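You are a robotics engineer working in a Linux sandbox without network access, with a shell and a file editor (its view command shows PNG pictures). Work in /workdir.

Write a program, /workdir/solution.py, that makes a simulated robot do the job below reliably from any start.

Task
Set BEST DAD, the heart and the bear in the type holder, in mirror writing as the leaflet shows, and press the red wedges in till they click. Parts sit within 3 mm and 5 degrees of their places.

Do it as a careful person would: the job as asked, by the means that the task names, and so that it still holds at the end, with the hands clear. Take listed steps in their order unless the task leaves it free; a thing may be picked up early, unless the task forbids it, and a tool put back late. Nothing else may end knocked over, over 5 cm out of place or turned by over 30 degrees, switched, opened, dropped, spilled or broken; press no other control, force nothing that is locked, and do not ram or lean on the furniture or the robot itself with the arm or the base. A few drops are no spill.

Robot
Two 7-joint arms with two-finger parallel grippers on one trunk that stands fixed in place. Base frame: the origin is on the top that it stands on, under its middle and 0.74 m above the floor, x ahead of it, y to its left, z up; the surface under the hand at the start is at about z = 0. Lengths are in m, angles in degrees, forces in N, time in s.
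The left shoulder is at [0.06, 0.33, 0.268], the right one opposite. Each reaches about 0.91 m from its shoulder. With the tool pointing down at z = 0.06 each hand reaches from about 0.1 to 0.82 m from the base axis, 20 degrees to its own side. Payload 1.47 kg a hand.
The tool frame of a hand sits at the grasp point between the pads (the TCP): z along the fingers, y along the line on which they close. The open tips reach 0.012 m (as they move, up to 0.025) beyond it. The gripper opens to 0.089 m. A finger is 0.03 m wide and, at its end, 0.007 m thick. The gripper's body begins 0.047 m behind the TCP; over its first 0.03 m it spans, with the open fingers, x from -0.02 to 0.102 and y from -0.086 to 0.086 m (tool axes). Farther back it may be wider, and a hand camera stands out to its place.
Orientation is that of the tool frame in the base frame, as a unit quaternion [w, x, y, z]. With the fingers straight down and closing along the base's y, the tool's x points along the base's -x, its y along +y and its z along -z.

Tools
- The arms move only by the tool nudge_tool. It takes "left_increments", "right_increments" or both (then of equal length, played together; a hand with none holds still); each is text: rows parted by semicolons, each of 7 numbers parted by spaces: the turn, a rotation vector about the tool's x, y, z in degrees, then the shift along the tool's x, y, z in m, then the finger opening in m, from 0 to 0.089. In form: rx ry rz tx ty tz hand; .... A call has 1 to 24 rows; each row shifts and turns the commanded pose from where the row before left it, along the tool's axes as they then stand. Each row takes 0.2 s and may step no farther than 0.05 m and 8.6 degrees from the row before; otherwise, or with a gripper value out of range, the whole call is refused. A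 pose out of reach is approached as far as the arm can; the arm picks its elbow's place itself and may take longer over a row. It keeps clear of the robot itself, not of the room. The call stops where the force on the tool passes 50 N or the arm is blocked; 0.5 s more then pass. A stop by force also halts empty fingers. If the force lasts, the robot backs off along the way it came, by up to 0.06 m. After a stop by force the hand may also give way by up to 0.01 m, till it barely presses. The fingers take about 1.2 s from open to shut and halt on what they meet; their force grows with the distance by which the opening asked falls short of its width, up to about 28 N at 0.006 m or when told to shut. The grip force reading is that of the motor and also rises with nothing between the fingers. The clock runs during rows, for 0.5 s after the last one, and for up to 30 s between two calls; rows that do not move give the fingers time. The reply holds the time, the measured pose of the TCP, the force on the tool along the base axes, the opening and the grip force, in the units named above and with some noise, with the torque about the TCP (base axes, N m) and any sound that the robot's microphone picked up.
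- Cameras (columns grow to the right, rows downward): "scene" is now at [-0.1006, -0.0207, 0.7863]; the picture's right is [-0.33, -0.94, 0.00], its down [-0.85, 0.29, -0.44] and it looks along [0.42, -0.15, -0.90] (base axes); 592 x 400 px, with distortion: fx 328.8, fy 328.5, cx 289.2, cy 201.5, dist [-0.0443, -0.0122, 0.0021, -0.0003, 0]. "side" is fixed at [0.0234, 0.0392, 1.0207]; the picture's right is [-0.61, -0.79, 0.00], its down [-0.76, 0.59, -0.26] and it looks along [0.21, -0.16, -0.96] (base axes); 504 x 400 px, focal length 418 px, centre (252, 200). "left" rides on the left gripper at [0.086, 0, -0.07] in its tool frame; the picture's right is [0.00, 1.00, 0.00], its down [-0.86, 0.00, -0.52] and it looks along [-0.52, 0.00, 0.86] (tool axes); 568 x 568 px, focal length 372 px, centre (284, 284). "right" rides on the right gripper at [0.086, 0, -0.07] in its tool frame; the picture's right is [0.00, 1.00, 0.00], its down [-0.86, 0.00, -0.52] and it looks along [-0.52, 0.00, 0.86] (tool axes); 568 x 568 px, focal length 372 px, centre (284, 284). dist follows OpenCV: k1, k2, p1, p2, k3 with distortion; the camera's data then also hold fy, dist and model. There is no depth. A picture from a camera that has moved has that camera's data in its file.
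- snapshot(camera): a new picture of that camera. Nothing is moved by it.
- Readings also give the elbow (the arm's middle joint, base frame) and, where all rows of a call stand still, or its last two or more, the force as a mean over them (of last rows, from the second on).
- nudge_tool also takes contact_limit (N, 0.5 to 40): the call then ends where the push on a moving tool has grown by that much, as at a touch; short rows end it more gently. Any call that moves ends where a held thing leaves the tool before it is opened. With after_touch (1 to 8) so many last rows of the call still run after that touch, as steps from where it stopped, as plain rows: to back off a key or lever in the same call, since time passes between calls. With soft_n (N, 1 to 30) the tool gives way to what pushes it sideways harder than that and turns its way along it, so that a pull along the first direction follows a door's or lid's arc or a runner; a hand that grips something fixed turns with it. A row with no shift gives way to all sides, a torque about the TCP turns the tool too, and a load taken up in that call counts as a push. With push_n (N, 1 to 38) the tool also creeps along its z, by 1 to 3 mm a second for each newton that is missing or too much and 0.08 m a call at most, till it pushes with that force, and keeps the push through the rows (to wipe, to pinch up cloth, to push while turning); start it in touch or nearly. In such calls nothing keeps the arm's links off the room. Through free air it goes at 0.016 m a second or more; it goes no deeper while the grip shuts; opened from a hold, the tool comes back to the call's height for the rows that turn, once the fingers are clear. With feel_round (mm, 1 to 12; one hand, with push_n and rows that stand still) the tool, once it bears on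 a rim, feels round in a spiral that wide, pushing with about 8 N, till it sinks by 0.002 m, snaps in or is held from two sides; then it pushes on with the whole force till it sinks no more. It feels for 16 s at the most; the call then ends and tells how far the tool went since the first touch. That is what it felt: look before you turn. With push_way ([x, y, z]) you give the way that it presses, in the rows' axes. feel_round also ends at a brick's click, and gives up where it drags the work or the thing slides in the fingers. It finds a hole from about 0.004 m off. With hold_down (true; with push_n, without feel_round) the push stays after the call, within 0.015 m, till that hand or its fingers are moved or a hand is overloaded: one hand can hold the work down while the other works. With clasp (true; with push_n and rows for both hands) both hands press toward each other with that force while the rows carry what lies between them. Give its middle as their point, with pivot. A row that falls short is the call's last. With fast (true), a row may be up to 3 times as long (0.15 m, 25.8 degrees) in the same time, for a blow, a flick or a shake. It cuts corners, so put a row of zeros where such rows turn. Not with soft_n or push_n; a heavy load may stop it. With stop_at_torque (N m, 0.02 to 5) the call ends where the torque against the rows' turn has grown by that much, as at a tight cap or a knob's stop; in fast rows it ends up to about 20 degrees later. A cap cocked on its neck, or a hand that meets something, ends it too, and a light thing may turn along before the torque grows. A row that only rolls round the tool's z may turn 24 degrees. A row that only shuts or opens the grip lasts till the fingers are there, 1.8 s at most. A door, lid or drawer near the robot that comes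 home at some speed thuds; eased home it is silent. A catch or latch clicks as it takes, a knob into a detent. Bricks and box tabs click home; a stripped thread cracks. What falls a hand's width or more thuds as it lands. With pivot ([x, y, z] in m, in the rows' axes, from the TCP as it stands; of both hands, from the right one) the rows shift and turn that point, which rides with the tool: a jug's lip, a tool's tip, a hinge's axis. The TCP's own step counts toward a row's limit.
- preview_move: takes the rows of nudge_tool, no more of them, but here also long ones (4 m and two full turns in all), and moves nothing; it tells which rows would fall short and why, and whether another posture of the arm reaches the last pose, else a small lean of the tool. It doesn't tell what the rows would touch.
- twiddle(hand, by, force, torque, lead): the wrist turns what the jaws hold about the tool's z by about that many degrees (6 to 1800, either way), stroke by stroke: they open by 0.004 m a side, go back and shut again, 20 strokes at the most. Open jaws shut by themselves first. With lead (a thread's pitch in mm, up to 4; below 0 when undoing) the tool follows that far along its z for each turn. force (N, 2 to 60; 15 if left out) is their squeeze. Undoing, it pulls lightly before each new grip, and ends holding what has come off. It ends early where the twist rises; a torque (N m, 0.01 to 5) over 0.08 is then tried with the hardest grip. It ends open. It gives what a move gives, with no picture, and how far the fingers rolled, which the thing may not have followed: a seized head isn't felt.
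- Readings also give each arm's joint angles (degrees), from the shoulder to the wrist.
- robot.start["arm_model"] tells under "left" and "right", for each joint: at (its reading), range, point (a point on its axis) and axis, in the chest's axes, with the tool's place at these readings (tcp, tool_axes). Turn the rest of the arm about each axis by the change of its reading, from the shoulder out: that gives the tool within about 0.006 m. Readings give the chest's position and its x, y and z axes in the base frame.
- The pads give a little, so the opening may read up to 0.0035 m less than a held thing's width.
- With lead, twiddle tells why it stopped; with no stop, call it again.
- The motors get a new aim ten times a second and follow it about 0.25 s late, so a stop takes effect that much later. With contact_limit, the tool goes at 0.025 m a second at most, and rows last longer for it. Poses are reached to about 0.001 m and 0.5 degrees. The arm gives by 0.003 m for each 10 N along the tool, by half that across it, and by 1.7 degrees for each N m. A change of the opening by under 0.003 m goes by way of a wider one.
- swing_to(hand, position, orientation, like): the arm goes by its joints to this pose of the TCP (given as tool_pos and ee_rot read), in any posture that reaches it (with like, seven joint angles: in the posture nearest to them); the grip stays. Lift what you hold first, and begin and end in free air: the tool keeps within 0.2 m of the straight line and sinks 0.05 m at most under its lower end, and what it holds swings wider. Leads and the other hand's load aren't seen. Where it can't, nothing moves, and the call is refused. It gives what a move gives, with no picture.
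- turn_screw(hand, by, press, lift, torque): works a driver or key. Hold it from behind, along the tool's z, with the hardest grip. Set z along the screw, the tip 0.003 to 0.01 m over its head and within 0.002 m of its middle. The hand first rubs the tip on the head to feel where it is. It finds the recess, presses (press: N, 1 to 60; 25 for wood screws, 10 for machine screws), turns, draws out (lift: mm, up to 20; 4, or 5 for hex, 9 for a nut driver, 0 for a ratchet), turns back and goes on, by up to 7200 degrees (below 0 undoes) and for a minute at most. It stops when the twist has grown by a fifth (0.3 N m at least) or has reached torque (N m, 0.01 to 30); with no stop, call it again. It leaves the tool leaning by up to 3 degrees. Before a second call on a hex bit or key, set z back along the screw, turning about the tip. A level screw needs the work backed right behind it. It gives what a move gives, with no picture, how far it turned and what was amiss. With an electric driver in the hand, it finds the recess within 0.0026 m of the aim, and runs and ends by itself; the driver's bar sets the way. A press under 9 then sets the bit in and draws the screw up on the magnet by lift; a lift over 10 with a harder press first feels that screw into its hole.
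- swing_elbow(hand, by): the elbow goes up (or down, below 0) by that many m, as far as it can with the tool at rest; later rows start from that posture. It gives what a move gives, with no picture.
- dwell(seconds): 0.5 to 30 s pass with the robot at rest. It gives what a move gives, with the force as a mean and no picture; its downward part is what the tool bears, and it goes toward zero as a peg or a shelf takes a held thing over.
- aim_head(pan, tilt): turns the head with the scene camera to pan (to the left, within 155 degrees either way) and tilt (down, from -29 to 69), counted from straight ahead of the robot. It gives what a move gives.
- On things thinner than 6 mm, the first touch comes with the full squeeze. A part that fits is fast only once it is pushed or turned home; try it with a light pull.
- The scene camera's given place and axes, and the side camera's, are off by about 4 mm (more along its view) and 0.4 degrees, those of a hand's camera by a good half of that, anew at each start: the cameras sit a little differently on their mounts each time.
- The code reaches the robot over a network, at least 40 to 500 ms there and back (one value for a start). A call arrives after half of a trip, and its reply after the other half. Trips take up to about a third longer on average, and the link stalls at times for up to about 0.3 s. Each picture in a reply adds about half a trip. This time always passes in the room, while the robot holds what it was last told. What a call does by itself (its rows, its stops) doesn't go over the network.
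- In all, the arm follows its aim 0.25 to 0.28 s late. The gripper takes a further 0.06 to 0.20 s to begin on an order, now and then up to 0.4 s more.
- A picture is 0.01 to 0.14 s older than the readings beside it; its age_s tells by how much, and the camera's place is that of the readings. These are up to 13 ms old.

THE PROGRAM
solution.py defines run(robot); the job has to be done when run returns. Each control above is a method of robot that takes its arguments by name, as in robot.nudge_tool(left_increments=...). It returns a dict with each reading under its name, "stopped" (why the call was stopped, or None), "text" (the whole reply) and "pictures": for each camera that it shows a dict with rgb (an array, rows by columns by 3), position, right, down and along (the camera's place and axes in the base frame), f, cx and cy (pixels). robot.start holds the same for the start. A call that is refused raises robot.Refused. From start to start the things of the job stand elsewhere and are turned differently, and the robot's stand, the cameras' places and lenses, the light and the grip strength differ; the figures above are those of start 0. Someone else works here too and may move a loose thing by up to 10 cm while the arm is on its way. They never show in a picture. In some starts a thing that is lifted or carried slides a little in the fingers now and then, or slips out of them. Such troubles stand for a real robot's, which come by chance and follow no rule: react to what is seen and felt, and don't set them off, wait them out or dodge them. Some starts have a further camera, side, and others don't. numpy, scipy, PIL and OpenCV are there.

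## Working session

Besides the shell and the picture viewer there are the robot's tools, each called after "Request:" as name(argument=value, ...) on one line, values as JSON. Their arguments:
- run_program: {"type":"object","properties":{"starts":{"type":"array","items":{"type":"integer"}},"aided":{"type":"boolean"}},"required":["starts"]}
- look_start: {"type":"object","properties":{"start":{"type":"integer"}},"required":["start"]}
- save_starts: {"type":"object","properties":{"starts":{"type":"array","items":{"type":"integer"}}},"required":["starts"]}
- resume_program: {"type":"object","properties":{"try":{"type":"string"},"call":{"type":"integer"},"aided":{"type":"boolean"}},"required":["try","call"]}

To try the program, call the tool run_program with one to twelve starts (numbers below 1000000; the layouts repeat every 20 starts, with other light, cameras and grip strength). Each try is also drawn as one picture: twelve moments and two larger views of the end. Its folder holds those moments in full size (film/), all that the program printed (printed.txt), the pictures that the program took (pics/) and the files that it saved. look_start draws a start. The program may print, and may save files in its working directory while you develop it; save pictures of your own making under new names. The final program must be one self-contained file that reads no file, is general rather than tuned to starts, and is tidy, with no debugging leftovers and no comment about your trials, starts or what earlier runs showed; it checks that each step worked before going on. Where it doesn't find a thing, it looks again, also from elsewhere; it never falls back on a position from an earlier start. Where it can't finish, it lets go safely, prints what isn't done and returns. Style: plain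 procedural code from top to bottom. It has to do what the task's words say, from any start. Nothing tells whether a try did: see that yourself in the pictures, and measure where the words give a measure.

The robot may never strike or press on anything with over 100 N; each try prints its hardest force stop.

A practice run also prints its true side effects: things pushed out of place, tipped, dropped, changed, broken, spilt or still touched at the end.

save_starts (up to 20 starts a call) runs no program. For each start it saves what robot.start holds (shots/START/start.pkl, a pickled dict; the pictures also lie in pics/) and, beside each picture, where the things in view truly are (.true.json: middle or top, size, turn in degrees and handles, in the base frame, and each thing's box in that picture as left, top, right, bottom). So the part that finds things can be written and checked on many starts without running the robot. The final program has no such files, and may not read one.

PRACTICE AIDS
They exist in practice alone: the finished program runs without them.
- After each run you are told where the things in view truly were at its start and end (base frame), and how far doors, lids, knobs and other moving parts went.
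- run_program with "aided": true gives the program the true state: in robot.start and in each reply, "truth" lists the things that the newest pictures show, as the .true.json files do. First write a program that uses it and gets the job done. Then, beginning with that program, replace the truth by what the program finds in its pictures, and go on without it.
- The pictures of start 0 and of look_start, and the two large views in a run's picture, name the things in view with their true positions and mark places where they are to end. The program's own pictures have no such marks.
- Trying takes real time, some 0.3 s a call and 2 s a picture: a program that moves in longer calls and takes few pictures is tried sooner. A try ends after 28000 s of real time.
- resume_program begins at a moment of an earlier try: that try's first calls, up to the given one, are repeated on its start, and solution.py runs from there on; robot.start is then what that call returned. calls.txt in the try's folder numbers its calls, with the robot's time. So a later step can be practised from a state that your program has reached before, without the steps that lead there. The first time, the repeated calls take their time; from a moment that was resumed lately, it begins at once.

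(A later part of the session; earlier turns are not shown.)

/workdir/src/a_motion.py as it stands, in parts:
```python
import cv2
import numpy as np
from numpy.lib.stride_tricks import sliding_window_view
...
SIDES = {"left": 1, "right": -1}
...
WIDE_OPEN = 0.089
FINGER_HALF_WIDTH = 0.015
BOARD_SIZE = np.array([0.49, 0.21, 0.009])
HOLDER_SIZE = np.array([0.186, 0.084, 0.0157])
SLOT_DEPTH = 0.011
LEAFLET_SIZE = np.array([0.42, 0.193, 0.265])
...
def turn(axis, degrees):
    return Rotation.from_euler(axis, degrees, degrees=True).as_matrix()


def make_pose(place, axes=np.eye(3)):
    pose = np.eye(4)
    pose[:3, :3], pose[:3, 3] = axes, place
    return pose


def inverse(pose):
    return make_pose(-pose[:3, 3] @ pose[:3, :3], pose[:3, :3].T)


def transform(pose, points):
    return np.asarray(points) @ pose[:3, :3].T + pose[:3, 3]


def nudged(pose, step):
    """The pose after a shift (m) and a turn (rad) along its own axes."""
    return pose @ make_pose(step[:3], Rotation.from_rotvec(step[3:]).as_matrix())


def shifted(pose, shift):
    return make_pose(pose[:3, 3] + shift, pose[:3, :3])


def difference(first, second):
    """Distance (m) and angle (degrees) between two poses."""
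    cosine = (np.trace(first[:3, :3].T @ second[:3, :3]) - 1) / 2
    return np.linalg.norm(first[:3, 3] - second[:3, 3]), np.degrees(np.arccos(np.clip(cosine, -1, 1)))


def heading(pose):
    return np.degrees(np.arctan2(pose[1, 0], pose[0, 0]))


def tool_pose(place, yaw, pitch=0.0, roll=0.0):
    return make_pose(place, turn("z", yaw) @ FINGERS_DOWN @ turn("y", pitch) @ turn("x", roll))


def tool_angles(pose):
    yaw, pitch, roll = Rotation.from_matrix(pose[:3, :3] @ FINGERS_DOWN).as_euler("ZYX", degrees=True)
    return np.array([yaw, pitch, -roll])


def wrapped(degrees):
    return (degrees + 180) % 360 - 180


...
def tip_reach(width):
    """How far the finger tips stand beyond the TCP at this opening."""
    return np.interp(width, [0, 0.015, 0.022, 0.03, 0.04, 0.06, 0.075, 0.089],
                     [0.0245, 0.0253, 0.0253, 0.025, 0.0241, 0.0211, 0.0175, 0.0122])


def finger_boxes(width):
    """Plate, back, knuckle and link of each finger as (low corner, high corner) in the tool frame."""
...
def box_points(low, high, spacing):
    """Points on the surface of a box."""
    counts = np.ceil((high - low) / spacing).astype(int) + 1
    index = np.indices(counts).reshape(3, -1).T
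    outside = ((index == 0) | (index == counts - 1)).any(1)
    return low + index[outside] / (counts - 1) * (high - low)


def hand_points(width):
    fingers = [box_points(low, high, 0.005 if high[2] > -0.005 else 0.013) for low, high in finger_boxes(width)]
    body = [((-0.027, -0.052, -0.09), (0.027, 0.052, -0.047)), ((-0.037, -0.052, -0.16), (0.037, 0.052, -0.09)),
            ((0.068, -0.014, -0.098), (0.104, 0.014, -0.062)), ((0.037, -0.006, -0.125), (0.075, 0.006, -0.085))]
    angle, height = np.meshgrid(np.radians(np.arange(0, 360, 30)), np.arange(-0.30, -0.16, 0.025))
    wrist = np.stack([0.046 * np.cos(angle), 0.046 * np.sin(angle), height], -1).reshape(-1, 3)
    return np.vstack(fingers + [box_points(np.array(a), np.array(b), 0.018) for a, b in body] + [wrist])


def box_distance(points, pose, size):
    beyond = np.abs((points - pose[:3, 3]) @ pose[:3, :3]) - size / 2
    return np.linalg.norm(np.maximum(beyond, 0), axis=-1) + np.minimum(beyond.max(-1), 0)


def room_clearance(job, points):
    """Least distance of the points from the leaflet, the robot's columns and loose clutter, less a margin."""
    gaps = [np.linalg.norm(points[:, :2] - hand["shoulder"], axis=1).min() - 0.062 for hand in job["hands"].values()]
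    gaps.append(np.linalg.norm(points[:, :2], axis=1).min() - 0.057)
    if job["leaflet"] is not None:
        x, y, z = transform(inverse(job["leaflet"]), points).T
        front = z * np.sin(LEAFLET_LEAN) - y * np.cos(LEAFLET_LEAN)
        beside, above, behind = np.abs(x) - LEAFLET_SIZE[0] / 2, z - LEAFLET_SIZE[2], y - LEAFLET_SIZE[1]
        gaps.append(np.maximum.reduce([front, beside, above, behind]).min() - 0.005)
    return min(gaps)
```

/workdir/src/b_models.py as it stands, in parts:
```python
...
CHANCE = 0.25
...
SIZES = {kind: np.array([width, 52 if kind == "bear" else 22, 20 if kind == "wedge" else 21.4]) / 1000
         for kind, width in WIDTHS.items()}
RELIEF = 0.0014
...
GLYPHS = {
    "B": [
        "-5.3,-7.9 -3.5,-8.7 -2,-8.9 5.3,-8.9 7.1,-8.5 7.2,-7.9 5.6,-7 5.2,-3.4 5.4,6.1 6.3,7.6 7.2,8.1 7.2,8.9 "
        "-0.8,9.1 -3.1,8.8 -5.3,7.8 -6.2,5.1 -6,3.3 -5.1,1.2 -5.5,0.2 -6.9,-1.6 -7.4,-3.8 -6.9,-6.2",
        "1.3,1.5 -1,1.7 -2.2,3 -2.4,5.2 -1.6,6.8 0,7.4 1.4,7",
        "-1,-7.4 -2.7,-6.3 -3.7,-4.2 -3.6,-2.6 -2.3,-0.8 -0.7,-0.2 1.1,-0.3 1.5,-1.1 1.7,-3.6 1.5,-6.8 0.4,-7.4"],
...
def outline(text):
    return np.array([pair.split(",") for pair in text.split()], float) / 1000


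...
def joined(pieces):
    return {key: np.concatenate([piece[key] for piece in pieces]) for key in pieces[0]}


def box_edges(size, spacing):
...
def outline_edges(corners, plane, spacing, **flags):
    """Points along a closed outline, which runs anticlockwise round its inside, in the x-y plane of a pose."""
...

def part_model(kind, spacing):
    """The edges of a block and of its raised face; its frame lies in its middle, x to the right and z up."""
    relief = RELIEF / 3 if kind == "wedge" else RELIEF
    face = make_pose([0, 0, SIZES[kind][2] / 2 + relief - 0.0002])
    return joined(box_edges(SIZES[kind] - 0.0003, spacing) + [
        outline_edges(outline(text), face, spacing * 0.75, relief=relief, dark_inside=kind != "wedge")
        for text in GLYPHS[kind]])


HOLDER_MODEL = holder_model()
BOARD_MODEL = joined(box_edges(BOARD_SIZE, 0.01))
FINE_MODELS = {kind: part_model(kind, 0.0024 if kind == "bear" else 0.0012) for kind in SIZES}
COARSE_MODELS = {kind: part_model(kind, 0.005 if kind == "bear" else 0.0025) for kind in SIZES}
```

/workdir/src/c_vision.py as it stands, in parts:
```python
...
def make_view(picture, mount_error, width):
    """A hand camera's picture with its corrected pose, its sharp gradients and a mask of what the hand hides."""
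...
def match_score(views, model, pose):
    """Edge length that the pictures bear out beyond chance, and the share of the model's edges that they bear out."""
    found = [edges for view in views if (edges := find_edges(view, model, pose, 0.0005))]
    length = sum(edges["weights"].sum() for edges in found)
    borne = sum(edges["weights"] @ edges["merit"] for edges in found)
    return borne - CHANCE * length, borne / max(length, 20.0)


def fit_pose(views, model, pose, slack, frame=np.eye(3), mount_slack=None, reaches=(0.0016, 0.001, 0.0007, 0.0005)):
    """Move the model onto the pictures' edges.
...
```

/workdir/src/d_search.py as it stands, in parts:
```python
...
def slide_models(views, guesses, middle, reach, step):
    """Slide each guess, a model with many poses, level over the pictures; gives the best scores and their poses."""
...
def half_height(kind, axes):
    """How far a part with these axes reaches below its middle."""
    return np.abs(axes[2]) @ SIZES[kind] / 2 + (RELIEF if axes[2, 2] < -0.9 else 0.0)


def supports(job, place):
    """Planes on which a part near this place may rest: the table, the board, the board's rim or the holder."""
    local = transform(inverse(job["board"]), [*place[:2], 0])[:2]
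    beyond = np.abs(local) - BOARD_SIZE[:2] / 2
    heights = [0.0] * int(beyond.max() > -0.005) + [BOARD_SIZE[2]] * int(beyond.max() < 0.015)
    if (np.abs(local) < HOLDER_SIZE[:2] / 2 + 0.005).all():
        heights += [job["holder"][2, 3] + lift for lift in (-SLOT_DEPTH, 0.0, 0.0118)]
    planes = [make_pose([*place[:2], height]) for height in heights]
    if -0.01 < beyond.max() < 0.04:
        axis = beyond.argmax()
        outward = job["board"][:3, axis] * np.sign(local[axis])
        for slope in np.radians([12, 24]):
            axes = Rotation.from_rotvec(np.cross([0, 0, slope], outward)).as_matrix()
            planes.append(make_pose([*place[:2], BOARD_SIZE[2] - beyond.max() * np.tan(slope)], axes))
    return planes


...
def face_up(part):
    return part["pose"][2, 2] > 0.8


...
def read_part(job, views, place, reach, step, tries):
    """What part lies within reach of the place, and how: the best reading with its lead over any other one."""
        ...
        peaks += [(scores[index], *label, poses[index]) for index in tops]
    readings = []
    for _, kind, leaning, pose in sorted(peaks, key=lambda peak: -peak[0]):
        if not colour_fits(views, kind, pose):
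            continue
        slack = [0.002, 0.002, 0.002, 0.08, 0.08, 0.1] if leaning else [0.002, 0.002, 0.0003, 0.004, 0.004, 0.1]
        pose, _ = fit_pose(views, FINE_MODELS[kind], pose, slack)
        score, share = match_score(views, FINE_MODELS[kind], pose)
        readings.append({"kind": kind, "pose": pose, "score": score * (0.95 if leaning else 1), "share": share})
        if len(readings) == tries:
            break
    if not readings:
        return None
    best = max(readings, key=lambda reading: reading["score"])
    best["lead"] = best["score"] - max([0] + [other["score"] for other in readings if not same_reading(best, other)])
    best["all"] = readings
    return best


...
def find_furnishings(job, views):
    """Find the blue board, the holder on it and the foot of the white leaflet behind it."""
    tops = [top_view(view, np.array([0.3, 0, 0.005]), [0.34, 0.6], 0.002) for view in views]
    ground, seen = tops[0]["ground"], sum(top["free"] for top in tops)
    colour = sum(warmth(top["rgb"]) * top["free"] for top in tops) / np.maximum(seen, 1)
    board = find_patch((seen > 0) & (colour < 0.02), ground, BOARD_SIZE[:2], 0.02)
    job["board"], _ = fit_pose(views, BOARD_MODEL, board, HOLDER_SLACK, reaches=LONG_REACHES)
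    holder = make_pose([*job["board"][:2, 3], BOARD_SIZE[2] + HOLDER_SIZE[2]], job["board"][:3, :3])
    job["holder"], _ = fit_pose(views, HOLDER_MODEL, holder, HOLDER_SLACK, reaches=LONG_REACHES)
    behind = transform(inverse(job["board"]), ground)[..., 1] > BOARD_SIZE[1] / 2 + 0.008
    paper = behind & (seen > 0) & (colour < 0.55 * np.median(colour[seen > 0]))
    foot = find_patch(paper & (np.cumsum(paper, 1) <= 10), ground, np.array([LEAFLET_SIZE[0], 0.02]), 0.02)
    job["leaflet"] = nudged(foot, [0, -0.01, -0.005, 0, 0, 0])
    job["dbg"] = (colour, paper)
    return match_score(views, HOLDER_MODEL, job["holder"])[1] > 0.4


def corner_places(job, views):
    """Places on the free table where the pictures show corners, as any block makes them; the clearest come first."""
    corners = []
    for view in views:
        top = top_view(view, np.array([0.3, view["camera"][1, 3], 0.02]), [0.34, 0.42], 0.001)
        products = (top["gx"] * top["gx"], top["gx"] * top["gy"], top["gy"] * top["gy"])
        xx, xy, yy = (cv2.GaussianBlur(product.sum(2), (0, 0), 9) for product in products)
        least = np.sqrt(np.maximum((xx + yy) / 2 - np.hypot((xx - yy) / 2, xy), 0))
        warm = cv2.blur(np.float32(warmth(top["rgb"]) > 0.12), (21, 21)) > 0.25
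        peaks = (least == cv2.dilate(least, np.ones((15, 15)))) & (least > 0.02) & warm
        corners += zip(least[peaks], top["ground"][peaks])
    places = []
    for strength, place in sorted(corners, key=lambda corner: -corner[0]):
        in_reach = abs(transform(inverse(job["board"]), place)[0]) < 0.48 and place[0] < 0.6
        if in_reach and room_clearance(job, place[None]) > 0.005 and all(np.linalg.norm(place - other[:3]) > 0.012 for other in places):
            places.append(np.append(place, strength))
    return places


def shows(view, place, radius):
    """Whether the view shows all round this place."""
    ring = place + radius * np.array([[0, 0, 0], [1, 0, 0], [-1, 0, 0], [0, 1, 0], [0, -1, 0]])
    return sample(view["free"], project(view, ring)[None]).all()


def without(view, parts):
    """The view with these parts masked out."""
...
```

View /workdir/v/a.png

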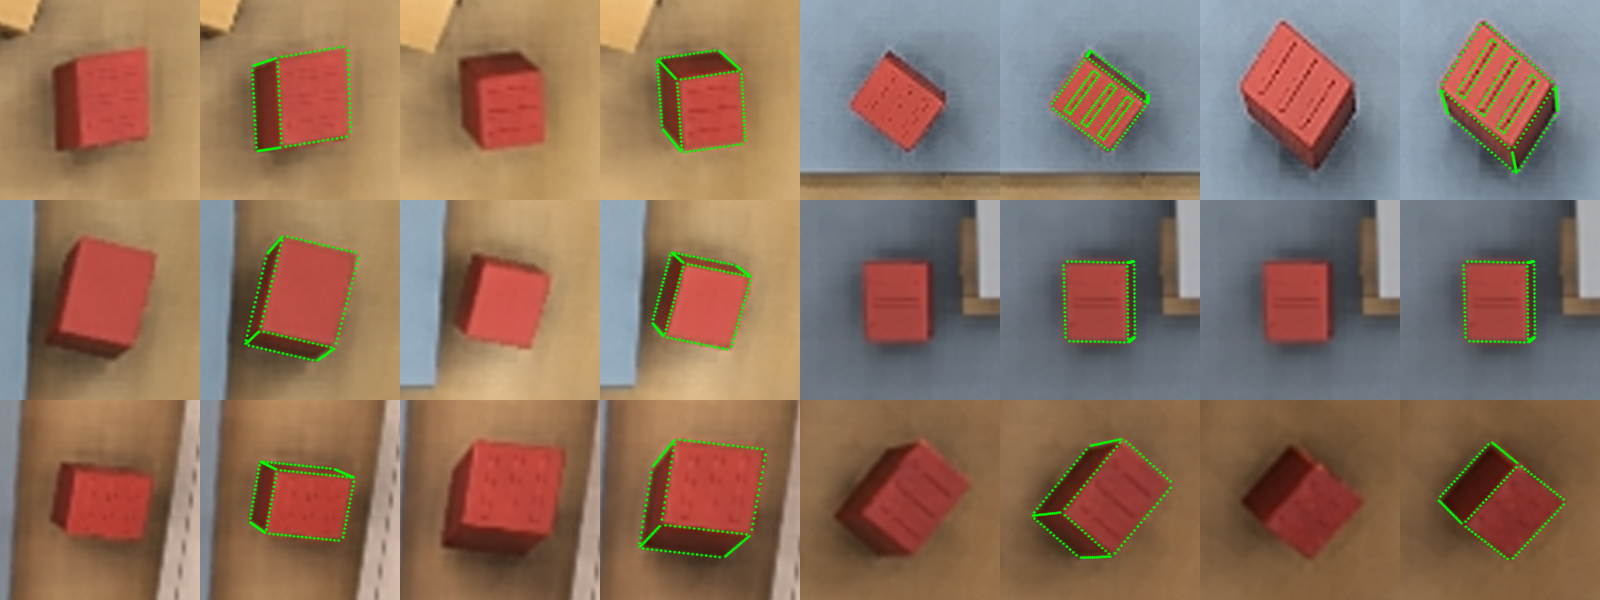

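```bash
cd /workdir; for c in 0.33 0.40; do sed -i -E "s/maps.append\(\(\(merit - [A-Za-z_0-9.]+\)/maps.append(((merit - $c)/" src/d_search.py; echo == $c; python /tmp/t2.py 5 16 15 8 | grep -v '^  n \|noview\|True'; python /tmp/t1.py 5 8 16 | awk '{for(i=1;i<=NF;i++) {if($i=="lead") l=$(i+1); if($i=="rank") r=$(i+1)}; if(l<14 || /WRONG/ || r>0) print}' | cut -c1-150; done
```

```text
== 0.33
    bear 0 11 A -z 0 nv 2 str 99 sc 14 sh 0.30 lead 0.9
    -- [ 0.15 -0.27  0.01] 98 heart +z 0 nv 1 str 94 sc 84 sh 0.73 lead 41.6
    wedge 0 3 wedge +z 0 nv 2 str 77 sc 229 sh 0.73 lead 124.6
  found 12 missing ['heart'] 10.7s
    B 0 2 B +z 0 nv 2 str 122 sc 98 sh 0.48 lead 0.7
    S 90 1 E -x 0 nv 2 str 88 sc 100 sh 0.63 lead 1.8
    T 90 2 B -z 0 nv 2 str 63 sc 79 sh 0.57 lead 1.0
    wedge 0 1 wedge +z 0 nv 2 str 61 sc 100 sh 0.48 lead 69.9
    -- [0.19 0.26 0.02] 19 E -x 0 nv 2 str 54 sc 13 sh 0.36 lead 13.5
    -- [ 0.39 -0.21  0.02] 83 bear -z 0 nv 2 str 53 sc 19 sh 0.34 lead 19.3
  found 13 missing [] 11.8s
    D 0 2 D +z 0 nv 2 str 125 sc 70 sh 0.41 lead 6.3
    T 90 2 B +x 0 nv 2 str 77 sc 108 sh 0.64 lead 11.1
    wedge 90 10 T -x 0 nv 2 str 73 sc 27 sh 0.42 lead 2.2
    wedge 0 2 wedge +z 0 nv 2 str 64 sc 101 sh 0.49 lead 14.3
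    -- [ 0.45 -0.12  0.02] 96 bear -z 0 nv 2 str 47 sc 12 sh 0.31 lead 7.2
  found 13 missing [] 9.6s
    bear 0 12 E +y 0 nv 2 str 100 sc 20 sh 0.33 lead 19.9
    S 90 1 E -x 0 nv 2 str 88 sc 112 sh 0.50 lead 111.9
    wedge 0 2 wedge +x 0 nv 2 str 65 sc 67 sh 0.44 lead 9.2
    -- [0.38 0.24 0.02] 19 T +x 0 nv 2 str 25 sc 17 sh 0.36 lead 7.3
  found 13 missing [] 10.5s
3 5 T 0 -> T +z 0 err [-0.4  0.2 -0.2] dyaw 1 sc 82 sh 0.77 lead 27.3 rank 1 ('T', '+z 0') 0.6s 
6 5 heart 0 -> bear -z 0 err [2.  5.4 1.1] dyaw -57 sc -12 sh 0.13 lead -11.6 rank 5 ('bear', '-y 0') 0.3s WRONG
7 5 heart 0 -> bear -y 0 err [-5.   4.1 15. ] dyaw -143 sc -6 sh 0.14 lead -5.7 rank 3 ('bear', '+y 0') 0.3s WRONG
8 5 heart 0 -> bear +x 0 err [4.9 5.9 9. ] dyaw -4 sc -13 sh 0.06 lead -13.2 rank 10 ('bear', '+x 0') 0.3s WRONG
15 5 B 90 -> B -y 0 err [-0.9  0.6 -0.1] dyaw -179 sc 32 sh 0.67 lead 0.0 rank 3 ('B', '+y 0') 0.4s 
16 5 B 90 -> B +y 0 err [-1.1  0.4  0. ] dyaw -0 sc 56 sh 0.65 lead 1.4 rank 0 ('B', '+y 0') 0.4s 
30 5 wedge 90 -> wedge -x 0 err [-0.9  1.  -0.1] dyaw -55 sc 68 sh 0.68 lead 7.1 rank 1 ('wedge', '+x 0') 0.5s 
31 5 wedge 90 -> wedge +x 0 err [-1.   0.3 -0.2] dyaw 112 sc 60 sh 0.78 lead 0.0 rank 2 ('wedge', '-x 0') 0.4s 
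32 8 B 90 -> B -y 0 err [-0.4  0.7 -0.2] dyaw 180 sc 59 sh 0.66 lead 0.4 rank 0 ('B', '+y 0') 0.4s 
33 8 B 90 -> B +y 0 err [-0.4  0.7 -0.2] dyaw 0 sc 58 sh 0.66 lead 0.4 rank 0 ('B', '+y 0') 0.4s 
36 8 S 90 -> S +x 0 err [-0.8  0.4 -0.7] dyaw 16 sc 61 sh 0.73 lead 5.4 rank 16 ('E', '+x 0') 0.4s 
37 8 S 90 -> S -x 0 err [-0.7  0.2 -0.6] dyaw 180 sc 62 sh 0.65 lead 11.4 rank 2 ('B', '+x 0') 0.5s 
54 16 S 90 -> E +x 0 err [ 0.2 -0.1  0.1] dyaw -42 sc 44 sh 0.81 lead 0.0 rank 13 ('E', '-x 0') 0.5s WRONG
55 16 S 90 -> bear -z 0 err [11.5 -3.   4.1] dyaw -176 sc -3 sh 0.22 lead -3.2 rank 1 ('bear', '-x 0') 0.5s WRONG
62 16 bear 17 -> bear +z16 err [ 0.1  0.4 -0.3] dyaw -0 sc 69 sh 0.66 lead 51.9 rank 1 ('E', '+x 0') 0.4s 
68 16 T 90 -> T +y 0 err [0.1 0.2 0.2] dyaw -179 sc 42 sh 0.68 lead 1.2 rank 4 ('T', '-z 0') 0.5s 
69 16 T 90 -> T -y 0 err [ 0.5 -0.3  0.3] dyaw 0 sc 50 sh 0.61 lead 11.0 rank 0 ('E', '-z 0') 0.5s 
70 16 A 90 -> A +x 0 err [ 0.2 -0.3 -0.2] dyaw -72 sc 49 sh 0.68 lead 0.0 rank 14 ('A', '+x 0') 0.5s 
73 16 wedge 0 -> wedge +z 8 err [-0.7  0.8  1.6] dyaw 0 sc 59 sh 0.58 lead 25.7 rank 2 ('wedge', '-z 0') 0.4s 
== 0.40
    bear 0 11 A -z 0 nv 2 str 99 sc 14 sh 0.30 lead 0.9
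    -- [ 0.15 -0.27  0.01] 98 heart +z 0 nv 1 str 94 sc 84 sh 0.73 lead 41.6
    wedge 0 3 wedge +z 0 nv 2 str 77 sc 229 sh 0.73 lead 124.6
  found 12 missing ['heart'] 12.1s
    B 0 2 B +z 0 nv 2 str 122 sc 98 sh 0.48 lead 0.7
    S 90 1 E +x 0 nv 2 str 88 sc 101 sh 0.64 lead 32.6
    T 90 2 B -z 0 nv 2 str 63 sc 79 sh 0.57 lead 1.0
    -- [0.19 0.26 0.02] 19 E -x 0 nv 2 str 54 sc 13 sh 0.36 lead 13.5
    -- [ 0.39 -0.21  0.02] 83 bear -z 0 nv 2 str 53 sc 19 sh 0.34 lead 19.3
  found 13 missing [] 12.2s
    D 0 2 D +z 0 nv 2 str 125 sc 70 sh 0.41 lead 6.3
    T 90 2 B +x 0 nv 2 str 77 sc 122 sh 0.71 lead 12.6
    wedge 90 10 T -x 0 nv 2 str 73 sc 27 sh 0.42 lead 2.2
    wedge 0 2 wedge +z 0 nv 2 str 64 sc 101 sh 0.49 lead 14.3
  found 13 missing [] 11.1s
    bear 0 9 B -x 0 nv 2 str 100 sc 31 sh 0.37 lead 30.7
    -- [0.18 0.06 0.02] 16 A +y 0 nv 2 str 94 sc 34 sh 0.43 lead 20.1
    S 90 1 E -x 0 nv 2 str 88 sc 112 sh 0.50 lead 111.9
    -- [0.15 0.1  0.01] 28 E -z 0 nv 2 str 84 sc 32 sh 0.41 lead 1.5
    wedge 0 2 wedge +x 0 nv 2 str 65 sc 67 sh 0.44 lead 9.2
    -- [0.39 0.24 0.02] 16 D +x 0 nv 2 str 25 sc 17 sh 0.37 lead 0.3
  found 15 missing [] 14.5s
3 5 T 0 -> T +z 0 err [-0.4  0.2 -0.2] dyaw 1 sc 82 sh 0.77 lead 27.3 rank 1 ('T', '+z 0') 0.8s 
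6 5 heart 0 -> bear -z 0 err [2.  5.4 1.1] dyaw -57 sc -12 sh 0.13 lead -11.6 rank 5 ('bear', '-y 0') 0.5s WRONG
7 5 heart 0 -> bear -y 0 err [-5.   4.1 15. ] dyaw -143 sc -6 sh 0.14 lead -5.7 rank 2 ('bear', '+y 0') 0.4s WRONG
8 5 heart 0 -> bear +x 0 err [4.9 5.9 9. ] dyaw -4 sc -13 sh 0.06 lead -13.2 rank 6 ('bear', '+x 0') 0.4s WRONG
15 5 B 90 -> B -y 0 err [-0.9  0.6 -0.1] dyaw -179 sc 32 sh 0.67 lead 0.0 rank 3 ('B', '+y 0') 0.5s 
16 5 B 90 -> B +y 0 err [-1.1  0.4  0. ] dyaw -0 sc 56 sh 0.65 lead 1.4 rank 0 ('B', '+y 0') 0.5s 
30 5 wedge 90 -> wedge -x 0 err [-0.9  1.  -0.1] dyaw -55 sc 68 sh 0.68 lead 7.1 rank 1 ('wedge', '+x 0') 0.4s 
31 5 wedge 90 -> wedge +x 0 err [-1.   0.3 -0.2] dyaw 112 sc 60 sh 0.78 lead 0.0 rank 3 ('wedge', '-x 0') 0.4s 
32 8 B 90 -> B -y 0 err [-0.4  0.7 -0.2] dyaw 180 sc 59 sh 0.66 lead 0.4 rank 0 ('B', '+y 0') 0.5s 
33 8 B 90 -> B +y 0 err [-0.4  0.7 -0.2] dyaw 0 sc 58 sh 0.66 lead 0.4 rank 0 ('B', '+y 0') 0.5s 
36 8 S 90 -> S +x 0 err [-0.8  0.4 -0.7] dyaw 16 sc 61 sh 0.73 lead 5.4 rank 5 ('E', '+x 0') 0.5s 
37 8 S 90 -> S -x 0 err [-0.7  0.2 -0.6] dyaw 180 sc 62 sh 0.65 lead 4.8 rank 1 ('S', '+x 0') 0.5s 
54 16 S 90 -> E +x 0 err [ 0.2 -0.1  0.1] dyaw -42 sc 44 sh 0.81 lead 0.0 rank 16 ('E', '-x 0') 0.4s WRONG
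55 16 S 90 -> bear -z 0 err [11.5 -3.   4.1] dyaw -176 sc -3 sh 0.22 lead -3.2 rank 0 ('bear', '-y 0') 0.4s WRONG
68 16 T 90 -> T +y 0 err [0.1 0.2 0.2] dyaw -179 sc 42 sh 0.68 lead 1.3 rank 4 ('T', '-z 0') 0.5s 
69 16 T 90 -> T -y 0 err [ 0.5 -0.3  0.3] dyaw 0 sc 50 sh 0.61 lead 11.0 rank 0 ('E', '-z 0') 0.5s 
70 16 A 90 -> A +x 0 err [ 0.2 -0.3 -0.2] dyaw -72 sc 49 sh 0.68 lead 0.0 rank 15 ('A', '+x 0') 0.5s 
73 16 wedge 0 -> wedge +z 8 err [-0.7  0.8  1.6] dyaw 0 sc 59 sh 0.58 lead 25.7 rank 2 ('wedge', '-z 0') 0.5s 
```

```bash
cd /workdir; python - <<'EOF'
import re
s=open('/workdir/src/a_motion.py').read()
s=s.replace('import cv2\n','from functools import lru_cache\n\nimport cv2\n')
a=s.index('def hand_points'); b=s.index('    body = [')
s=s[:a]+'''@lru_cache(maxsize=None)
def hand_points(width, spacing=0.0025):
    """Points all over the fingers, the gripper's body, its camera and the wrist, in the tool frame."""
    fingers = [box_points(low, high, spacing if high[2] > -0.005 else 0.013) for low, high in finger_boxes(width)]
'''+s[b:]
s=s.replace('''"""Least distance of the points from the leaflet, the robot's columns and loose clutter, less a margin."""''','''"""Least distance of the points from the robot's columns and from the leaflet."""''')
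open('/workdir/src/a_motion.py','w').write(s)

s=open('/workdir/src/b_models.py').read()
s=s.replace('''def part_model(kind, spacing):''','''def face_only(model):
    return {key: values[model["points"][:, 2] > 0.004] for key, values in model.items()}


def part_model(kind, spacing):''')
s=s.replace('''    return joined(box_edges(SIZES[kind] - 0.0003, spacing) + [
        outline_edges(outline(text), face, spacing * 0.75, relief=relief, dark_inside=kind != "wedge")
        for text in GLYPHS[kind]])
''','''    stretch = 2 if kind == "bear" else 1
    model = joined(box_edges(SIZES[kind] - 0.0003, stretch * spacing) + [
        outline_edges(outline(text), face, 0.75 * stretch * spacing, relief=relief, dark_inside=kind != "wedge")
        for text in GLYPHS[kind]])
    return {**model, "weight": model["weight"] * stretch ** 0.5}
''')
s=s.replace('part_model(kind, 0.0024 if kind == "bear" else 0.0012)','part_model(kind, 0.0012)').replace('part_model(kind, 0.005 if kind == "bear" else 0.0025)','part_model(kind, 0.0025)')
open('/workdir/src/b_models.py','w').write(s)

s=open('/workdir/src/d_search.py').read()
s=s.replace('(merit - 0.40)','(merit - 1.3 * CHANCE)').replace('(0.95 if leaning else 1)','(0.85 if leaning else 1)')
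s=s.replace('''    job["dbg"] = (colour, paper)
''','')
s=s.replace('''    best["all"] = readings
''','')
s=s.replace('''    job["board"], _ = fit_pose(views, BOARD_MODEL, board, HOLDER_SLACK, reaches=LONG_REACHES)
    holder = make_pose([*job["board"][:2, 3], BOARD_SIZE[2] + HOLDER_SIZE[2]], job["board"][:3, :3])
    job["holder"], _ = fit_pose(views, HOLDER_MODEL, holder, HOLDER_SLACK, reaches=LONG_REACHES)
''','''    board, _ = fit_pose(views, BOARD_MODEL, board, HOLDER_SLACK, reaches=LONG_REACHES)
    holder, _ = fit_pose(views, HOLDER_MODEL, levelled(board, HOLDER_TOP), HOLDER_SLACK, reaches=LONG_REACHES)
    job["board"], job["holder"] = levelled(board, BOARD_SIZE[2] / 2), levelled(holder, HOLDER_TOP)
''').replace('''return match_score(views, HOLDER_MODEL, job["holder"])[1] > 0.4''','''return match_score(views, HOLDER_MODEL, holder)[1] > 0.45''')
s=s.replace('job["holder"][2, 3] + lift','HOLDER_TOP + lift')
s=s.replace('for strength, place in sorted(corners','for _, place in sorted(corners').replace('''        if in_reach and room_clearance(job, place[None]) > 0.005 and all(np.linalg.norm(place - other[:3]) > 0.012 for other in places):
            places.append(np.append(place, strength))''','''        new = all(np.linalg.norm(place - other) > 0.012 for other in places)
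        if in_reach and new and room_clearance(job, place[None]) > 0.005:
            places.append(place)''').replace('and place[0] < 0.6','and 0 < place[0] < 0.6')
s+='''

def find_parts(job, views):
    """Replace the list of loose parts by what these views show."""
    parts = []
    for place in corner_places(job, views):
        known = seated_parts(job) + [part for part in parts if part["share"] > 0.5]
        showing = [view for view in views if shows(view, place, 0.02)]
        if not showing or any(box_distance(place, part["pose"], SIZES[part["kind"]]) < 0.006 for part in known):
            continue
        showing.sort(key=lambda view: np.linalg.norm(view["camera"][:3, 3] - place))
        part = read_part(job, [without(view, known) for view in showing[:2]], place, 0.022, 0.002, 10)
        if part and part["share"] > 0.35 and part["score"] > 20:
            parts.append(part)
    job["parts"] = []
    for part in sorted(parts, key=lambda part: -part["score"]):
        if not any(overlap(part, other) for other in job["parts"] + seated_parts(job)):
            job["parts"].append({**part, "inspected": False})


def overlap(first, second):
    points = transform(first["pose"], box_points(-SIZES[first["kind"]] / 2, SIZES[first["kind"]] / 2, 0.006))
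    return box_distance(points, second["pose"], SIZES[second["kind"]]).min() < -0.004
'''
open('/workdir/src/d_search.py','w').write(s)

s=open('/workdir/src/a_motion.py').read()
s=s.replace('SLOT_DEPTH = ','HOLDER_TOP = BOARD_SIZE[2] + HOLDER_SIZE[2]\nSLOT_DEPTH = ')
s=s.replace('''def tool_pose(''','''def levelled(pose, height):
    return make_pose([*pose[:2, 3], height], turn("z", heading(pose)))


def tool_pose(''')
open('/workdir/src/a_motion.py','w').write(s)
EOF
cat > src/e_move.py <<'EOF'


# ---------------------------------------------------------------- moving a hand

TRAVEL_HEIGHT = 0.047
PARKING_JOINTS = [-24, -35, 0, 133, 0, 81, -114]


def command(job, name, **arguments):
    job["reply"] = getattr(job["robot"], name)(**arguments)
    job["clicks"] += any(word in str(job["reply"].get("heard")) for word in ("snap", "click"))
    return job["reply"]


def measured_pose(job, hand):
    w, x, y, z = job["reply"][hand["side"] + "_ee_rot"]
    return make_pose(job["reply"][hand["side"] + "_tool_pos"], Rotation.from_quat([x, y, z, w]).as_matrix())


def between(start, end, pace):
    """Poses after start up to end, at most pace and 8 degrees apart, with shorter steps at both ends."""
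    angles, shift = tool_angles(start), end[:3, 3] - start[:3, 3]
    change = wrapped(tool_angles(end) - angles)
    count = int(np.ceil(max(np.linalg.norm(shift) / pace, np.abs(change).sum() / 8) - 1e-3))
    steps = np.array([0.4] + [1.0] * count + [0.4]) if count else np.ones(1)
    return [tool_pose(start[:3, 3] + share * shift, *(angles + share * change)) for share in steps.cumsum() / steps.sum()]


def increments(hand, poses):
    rows = []
    for before, after in zip(poses, poses[1:]):
        step = inverse(before) @ after
        rows.append([*Rotation.from_matrix(step[:3, :3]).as_rotvec(degrees=True), *step[:3, 3], hand["width"]])
    return {hand["side"] + "_increments": "; ".join(" ".join(f"{value:.6f}" for value in row) for row in rows)}


def move(job, hand, poses, pace=0.045, rest=0, **options):
    """Move through the poses and stay for rest rows; tells whether nothing stopped the hand."""
    steps = [hand["aim"]]
    for pose in poses:
        steps += between(steps[-1], pose, pace)
    steps += steps[-1:] * rest
    hand["parked"] = False
    for first in range(0, len(steps) - 1, 24):
        reply = command(job, "nudge_tool", **increments(hand, steps[first:first + 25]), **options)
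        if reply["stopped"] or "out of reach" in reply["text"] or "push_n" in options:
            hand["aim"] = measured_pose(job, hand)
            return False
    hand["aim"] = steps[-1]
    return True


def settle_at(job, hand, pose, tolerance):
    """Go to a nearby pose and correct until the readings bear it out."""
    for _ in range(4):
        if not move(job, hand, [pose], pace=0.02, rest=2):
            return False
        distance, angle = difference(measured_pose(job, hand), pose)
        if distance < tolerance and angle < 0.6:
            break
        hand["aim"] = measured_pose(job, hand)
    return True


def set_opening(job, hand, width):
    hand["width"] = width
    move(job, hand, [], rest=2)


def outer_points(width, load):
    points = hand_points(width, 0.013)
    if load is None:
        return points
    half = SIZES[load["kind"]] / 2
    return np.vstack([points, transform(load["pose"], box_points(-half, half, 0.03))])


def raised(pose, points):
    """The pose lifted, if need be, till the points pass over everything that lies on the table."""
    return shifted(pose, [0, 0, max(TRAVEL_HEIGHT - transform(pose, points)[:, 2].min(), 0)])


def posture_fits(hand, pose):
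    """The wrist must be within reach, and its last joint can't turn the camera towards the elbow."""
    wrist = transform(pose, [0, 0, -0.247])
    elbow = np.append(0.7 * hand["shoulder"] + 0.3 * wrist[:2], 0.53)
    x, y, _ = (elbow - wrist) @ pose[:3, :3]
    return 0.19 < np.linalg.norm(wrist[:2] - hand["shoulder"]) < 0.72 and abs(np.degrees(np.arctan2(y, x))) > 25


def routes(job, hand, start, end, points):
    """Free ways between two poses, as lists of poses: straight if possible, else turning at a place on the way."""
    first, last = raised(start, points), raised(end, points)
    angles = tool_angles(first)
    short = wrapped(tool_angles(last) - angles)
    grid = [np.array([x, y]) for x in (0.2, 0.27, 0.34, 0.41) for y in np.arange(-0.35, 0.36, 0.1)]
    stops = sorted(grid + [first[:2, 3], last[:2, 3]],
                   key=lambda stop: np.linalg.norm(stop - first[:2, 3]) + np.linalg.norm(stop - last[:2, 3]))
    margin = min(0.015, *(room_clearance(job, transform(pose, points)) - 0.001 for pose in (first, last)))
    for stop in [None] + stops[:20]:
        begin, finish = (pose[:3, 3] if stop is None else np.append(stop, pose[2, 3]) for pose in (first, last))
        for change in (short, short - [np.copysign(360, short[0]), 0, 0]):
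            shares = np.linspace(0, 1, int(np.abs(change).max() / 120) + 2)
            way = [first] + [raised(tool_pose(begin + share * (finish - begin), *(angles + share * change)), points)
                             for share in shares] + [last]
            way = [pose for pose, before in zip(way, [start] + way) if not np.allclose(pose, before, atol=1e-5)]
            steps = (pose for before, after in zip([start] + way, way) for pose in between(before, after, 0.03))
            if all(posture_fits(hand, pose) and room_clearance(job, transform(pose, points)) > margin for pose in steps):
                yield way


def reachable(job, hand, poses):
    return "every row is in reach" in job["robot"].preview_move(**increments(hand, [hand["aim"]] + poses))["text"]


def find_route(job, hand, end, width, load, before=()):
    """A way to above the end pose that the arm can follow, and on down to it, after going through the poses before."""
    start = before[-1] if before else hand["aim"]
    for _, way in zip(range(3), routes(job, hand, start, end, outer_points(width, load))):
        if reachable(job, hand, [*before, *way, end]):
            return way
    return None


def travel(job, hand, end, width):
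    """Go to the pose, or to above it where it is low, with this finger opening."""
    way = find_route(job, hand, end, width, hand["load"])
    if way is None:
        return False
    hand["width"] = width
    return move(job, hand, way, rest=3)


def lift(job, hand):
    return move(job, hand, [raised(hand["aim"], outer_points(hand["width"], hand["load"]))], pace=0.02)


def parking_pose(hand, height):
    sign = SIDES[hand["side"]]
    return tool_pose([0.33, 0.45 * sign, height], 90 * sign)


def unwind(job, hand):
    """Rise above everything and swing to the parking place, with the elbow up and the wrist in mid-range."""
    move(job, hand, [shifted(hand["aim"], [0, 0, max(0.36 - hand["aim"][2, 3], 0)])], rest=1)
    if hand["aim"][2, 3] < 0.3:
        raise RuntimeError(f"the {hand['side']} arm can't rise")
    pose = parking_pose(hand, 0.36)
    x, y, z, w = Rotation.from_matrix(pose[:3, :3]).as_quat().tolist()
    command(job, "swing_to", hand=hand["side"], position=pose[:3, 3].tolist(), orientation=[w, x, y, z], like=PARKING_JOINTS)
    command(job, "dwell", seconds=0.5)
    hand["aim"] = measured_pose(job, hand)
    if difference(hand["aim"], pose)[0] > 0.03:
        raise RuntimeError(f"the {hand['side']} arm is blocked")
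    hand["parked"] = True


def park(job, hand):
    if not hand["parked"]:
        arrived = travel(job, hand, parking_pose(hand, 0.33), WIDE_OPEN)
        if not arrived or job["reply"][hand["side"] + "_elbow"][2] < 0.45:
            unwind(job, hand)
    hand["parked"] = True


def take_turn(job, hand):
    """Only one hand works at a time; the other one waits at its side."""
    for other in job["hands"].values():
        if other is not hand:
            park(job, other)


def look(job, hand):
    """A picture from the hand's camera, taken once the arm is still."""
    for _ in range(3):
        before = measured_pose(job, hand)
        reply = command(job, "snapshot", camera=hand["side"])
        if difference(before, measured_pose(job, hand))[0] < 0.0004:
            break
        command(job, "dwell", seconds=0.5)
    hand["aim"] = measured_pose(job, hand)
    view = make_view(reply["pictures"][hand["side"]], hand["mount"], reply[hand["side"] + "_width"])
    return {**view, "side": hand["side"]}
EOF
cat > src/f_plan.py <<'EOF'


# ---------------------------------------------------------------- the places in the holder

POCKETS = [(-0.001, 0.085, 0.021, ["B", "E", "S", "T", "wedge"]),
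           (-0.014, 0.085, -0.021, ["D", "A", "D", "heart", "wedge"]),
           (-0.066, -0.0249, 0.0, ["bear"]),
           (-0.0845, -0.065, 0.0, ["wedge"])]


def list_seats():
    """Mirror writing runs from the right end of a row to the left; the wedges come last."""
    seats = []
    for left, right, ahead, kinds in POCKETS:
        for kind in kinds:
            width, _, height = SIZES[kind]
            right -= width + 0.0001
            seats.append({"kind": kind, "pose": make_pose([right + width / 2, ahead, height / 2 - SLOT_DEPTH]),
                          "gap": min((right - left) / 2, 0.003), "filled": False, "clicked": False})
    return sorted(seats, key=lambda seat: seat["kind"] == "wedge")


def seated_parts(job):
    return [{"kind": seat["kind"], "pose": job["holder"] @ seat["pose"]} for seat in job["seats"] if seat["filled"]]


# ---------------------------------------------------------------- choosing grips

SQUARE_TURNS = Rotation.create_group("O").as_matrix().round()
GRIP_DEPTH = 0.0084
FINGER_SETBACK = 0.0025


def obstacles(job, part):
    """Boxes round everything on the table but this part."""
    parts = [other for other in job["parts"] if other is not part] + seated_parts(job)
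    foot = levelled(job["holder"], BOARD_SIZE[2])
    return [(job["board"], BOARD_SIZE), (foot, HOLDER_SIZE * [1, 1, 2]), (foot, HOLDER_SIZE + [0.016, 0.016, 0.0])] + [
        (other["pose"], SIZES[other["kind"]] + [0, 0, 2 * RELIEF]) for other in parts]


def clearance(job, tool, width, part):
    """How far the hand stays from everything but the part; the leaflet and the columns count 4 mm nearer."""
    points = transform(tool, hand_points(round(width, 3)))
    low = points[points[:, 2] < points[:, 2].min() + 0.05]
    near = [(pose, size) for pose, size in obstacles(job, part) if box_distance(tool[:3, 3], pose, size) < 0.17]
    return min(room_clearance(job, points) - 0.004, low[:, 2].min(),
               *(box_distance(low, pose, size).min() for pose, size in near))


def grips(job, hand, part, turning):
    """Free grips on the part, best first: from straight above it, or leaning so that a quarter turn brings its face up."""
    found = []
    for axes in sorted(SQUARE_TURNS, key=lambda axes: -part["pose"][2, :3] @ axes[:, 2])[:4]:
        half = SIZES[part["kind"]] @ np.abs(axes) / 2
        if turning:
            pitches = [pitch for pitch in (60, -30) if axes[2, 0] == np.sign(pitch) or axes[2, 2] < 0]
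            ends = [(-np.sign(pitch) * (half[0] - 0.003 - FINGER_HALF_WIDTH * np.cos(np.radians(pitch))),
                     0.003 - half[2] + FINGER_HALF_WIDTH * abs(np.sin(np.radians(pitch))), pitch) for pitch in pitches]
        else:
            flush = FINGER_HALF_WIDTH + FINGER_SETBACK - min(half[0], 0.012)
            ends = [(aside, half[2] - depth, 0) for aside in (0, flush, -flush, flush + 0.004, -flush - 0.004)
                    for depth in (GRIP_DEPTH, 0.006)]
        for aside, height, pitch in ends:
            tips = part["pose"] @ make_pose([0, 0, 0], axes) @ tool_pose([aside, 0, height], 0, pitch)
            tool = nudged(tips, [0, 0, -tip_reach(2 * half[1]), 0, 0, 0])
            if not posture_fits(hand, tool):
                continue
            for play in (0.006, 0.0035):
                width = 2 * (half[1] + play)
                room = min(clearance(job, tool, opening, part) for opening in (width, 2 * half[1]))
                if room > 0.0015:
                    merit = min(room, 0.005) + 0.5 * play - (0 if turning else 0.1 * abs(aside) + height - half[2])
                    merit -= abs(wrapped(tool_angles(tool)[0] - tool_angles(hand["aim"])[0])) * 5e-6
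                    load = {"kind": part["kind"], "pose": inverse(tool) @ part["pose"], "span": 2 * half[1]}
                    found.append((merit, {"tool": tool, "width": width, "load": load,
                                          "pitch_after": pitch - 90 * np.sign(pitch)}))
    return [grip for _, grip in sorted(found, key=lambda entry: -entry[0])]


def entry_pose(job, seat, load, depth=0.0):
    """The tool pose that holds the load in its seat, at the seat's gap from the right-hand neighbour."""
    return nudged(job["holder"] @ seat["pose"], [-seat["gap"], 0, -depth, 0, 0, 0]) @ inverse(load["pose"])


def seat_clearance(job, seat, load, part):
    tool = job["holder"] @ seat["pose"] @ inverse(load["pose"])
    return min(clearance(job, tool, width, part) for width in (load["span"], load["span"] + 0.007))


def setting_grips(job, hand, part, seat):
    """Grips with which the part can go straight into its seat, the fingers lying along the row."""
    for grip in grips(job, hand, part, False):
        for spin in (0, 180) if part["kind"] == "wedge" else (0,):
            load = {**grip["load"], "pose": grip["load"]["pose"] @ make_pose([0, 0, 0], turn("z", spin))}
            if (abs(load["pose"][1, 1]) > 0.9 and posture_fits(hand, entry_pose(job, seat, load))
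                    and seat_clearance(job, seat, load, part) > 0.0005):
                yield {**grip, "load": load}


def free_spots(job, hand, part):
    """Level places in easy reach where the part would have most room round it."""
    radius = np.linalg.norm(SIZES[part["kind"]][:2]) / 2
    spots = []
    for right in np.arange(-0.33, 0.331, 0.022):
        for ahead in np.arange(-0.2, 0.11, 0.022):
            beyond = (np.abs([right, ahead]) - BOARD_SIZE[:2] / 2).max()
            spot = np.append(transform(job["board"], [right, ahead, 0])[:2], BOARD_SIZE[2] * (beyond < 0))
            room = min(room_clearance(job, spot[None]) - 0.03,
                       *(box_distance(spot, pose, size) for pose, size in obstacles(job, part)[1:]))
            if not -radius - 0.006 < beyond < radius + 0.02 and room > radius + 0.008:
                stretch = abs(np.linalg.norm(spot[:2] - hand["shoulder"]) - 0.42)
                cost = 0.05 * np.linalg.norm(spot - part["pose"][:3, 3]) + 0.5 * max(stretch - 0.1, 0) + 0.1 * abs(right)
                spots.append((cost - min(room, 0.07), spot))
    chosen = []
    for _, spot in sorted(spots, key=lambda entry: entry[0]):
        if all(np.linalg.norm(spot - other) > 0.04 for other in chosen):
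            chosen.append(spot)
    return chosen[:6]


def landings(job, hand, part, grip):
    """Tool poses that put the gripped part down flat on a free spot."""
    for spot in free_spots(job, hand, part):
        for change in sorted(range(-150, 181, 30), key=abs):
            tool = tool_pose(spot, tool_angles(grip["tool"])[0] + change, grip["pitch_after"])
            lying = tool @ grip["load"]["pose"]
            tool = shifted(tool, spot - lying[:3, 3] + [0, 0, half_height(part["kind"], lying[:3, :3])])
            if posture_fits(hand, tool) and clearance(job, tool, grip["width"], part) > 0.0025:
                yield tool


def feasible(job, hand, grip, end):
    """Whether the arm can go to the grip and carry the part on to the end pose."""
    way = find_route(job, hand, grip["tool"], grip["width"], None)
    return way is not None and find_route(job, hand, end, grip["load"]["span"], grip["load"], way + [grip["tool"]]) is not None


def would_serve(job, hand, part, pose, seat):
    """Whether the next step could be done with the part lying at this pose."""
    moved = {**part, "pose": pose}
    then = {**job, "parts": [moved if other is part else other for other in job["parts"]]}
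    return any(setting_grips(then, hand, moved, seat) if face_up(moved) else grips(then, hand, moved, True))


def plan_shift(job, hand, part, turning, seat=None):
    """A grip and a landing that turn the part over by a quarter, or else just bring it to a better place."""
    for grip in grips(job, hand, part, turning)[:8]:
        if find_route(job, hand, grip["tool"], grip["width"], None) is None:
            continue
        useful = (tool for tool in landings(job, hand, part, grip)
                  if seat is None or would_serve(job, hand, part, tool @ grip["load"]["pose"], seat))
        for _, tool in zip(range(6), useful):
            if feasible(job, hand, grip, tool):
                return grip, tool
    return None
EOF
cat > src/g_job.py <<'EOF'


# ---------------------------------------------------------------- looking round

def survey_views(job, ahead):
    """Pictures of the whole table from both hands, high above it."""
    views = []
    for hand in sorted(job["hands"].values(), key=lambda hand: hand["parked"]):
        take_turn(job, hand)
        sign = SIDES[hand["side"]]
        for aside in sorted((0.4, 0.22, 0.04), reverse=hand["parked"]):
            if travel(job, hand, tool_pose([ahead, aside * sign, 0.3], 90 * sign, 14), WIDE_OPEN):
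                views.append(look(job, hand))
    return views


def viewpoint(place, yaw, pitch, distance):
    return nudged(tool_pose(place, yaw, pitch), [0, 0, -distance, 0, 0, 0])


def holder_views(job, hand):
    take_turn(job, hand)
    views = []
    for yaw, pitch, distance in ((90, 0, 0.1), (180, 20, 0.13), (180, -10, 0.07), (270, 0, 0.1)):
        pose = viewpoint(job["holder"][:3, 3], yaw * SIDES[hand["side"]], pitch, distance)
        if travel(job, hand, pose, WIDE_OPEN):
            views.append(look(job, hand))
    return views


def calibrate(job, hand):
    """Work out how the hand's camera sits on its mount from pictures of the holder taken from several sides."""
    for _ in range(3):
        views = holder_views(job, hand)
        holder, mount = fit_pose(views, HOLDER_MODEL, job["holder"], HOLDER_SLACK, mount_slack=MOUNT_SLACK, reaches=LONG_REACHES)
        if len(views) >= 3 and match_score(views, HOLDER_MODEL, holder)[1] > 0.6:
            hand["mount"], job["holder"] = mount, levelled(holder, HOLDER_TOP)
            return views
        park(job, hand)
    raise RuntimeError(f"the {hand['side']} camera doesn't show the holder clearly")


def get_bearings(job):
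    for ahead in (0.29, 0.36, 0.43):
        views = survey_views(job, ahead)
        if views and find_furnishings(job, views):
            break
        job["leaflet"] = None
    else:
        raise RuntimeError("the type holder can't be found")
    close_views = [view for hand in sorted(job["hands"].values(), key=lambda hand: hand["parked"]) for view in calibrate(job, hand)]
    for view in views:
        view["camera"] = nudged(view["told"], job["hands"][view["side"]]["mount"])
    find_furnishings(job, views)
    find_parts(job, views + close_views)


def look_again(job):
    job["surveys"] += 1
    views = survey_views(job, 0.29 + 0.04 * (job["surveys"] % 3))
    find_parts(job, views)


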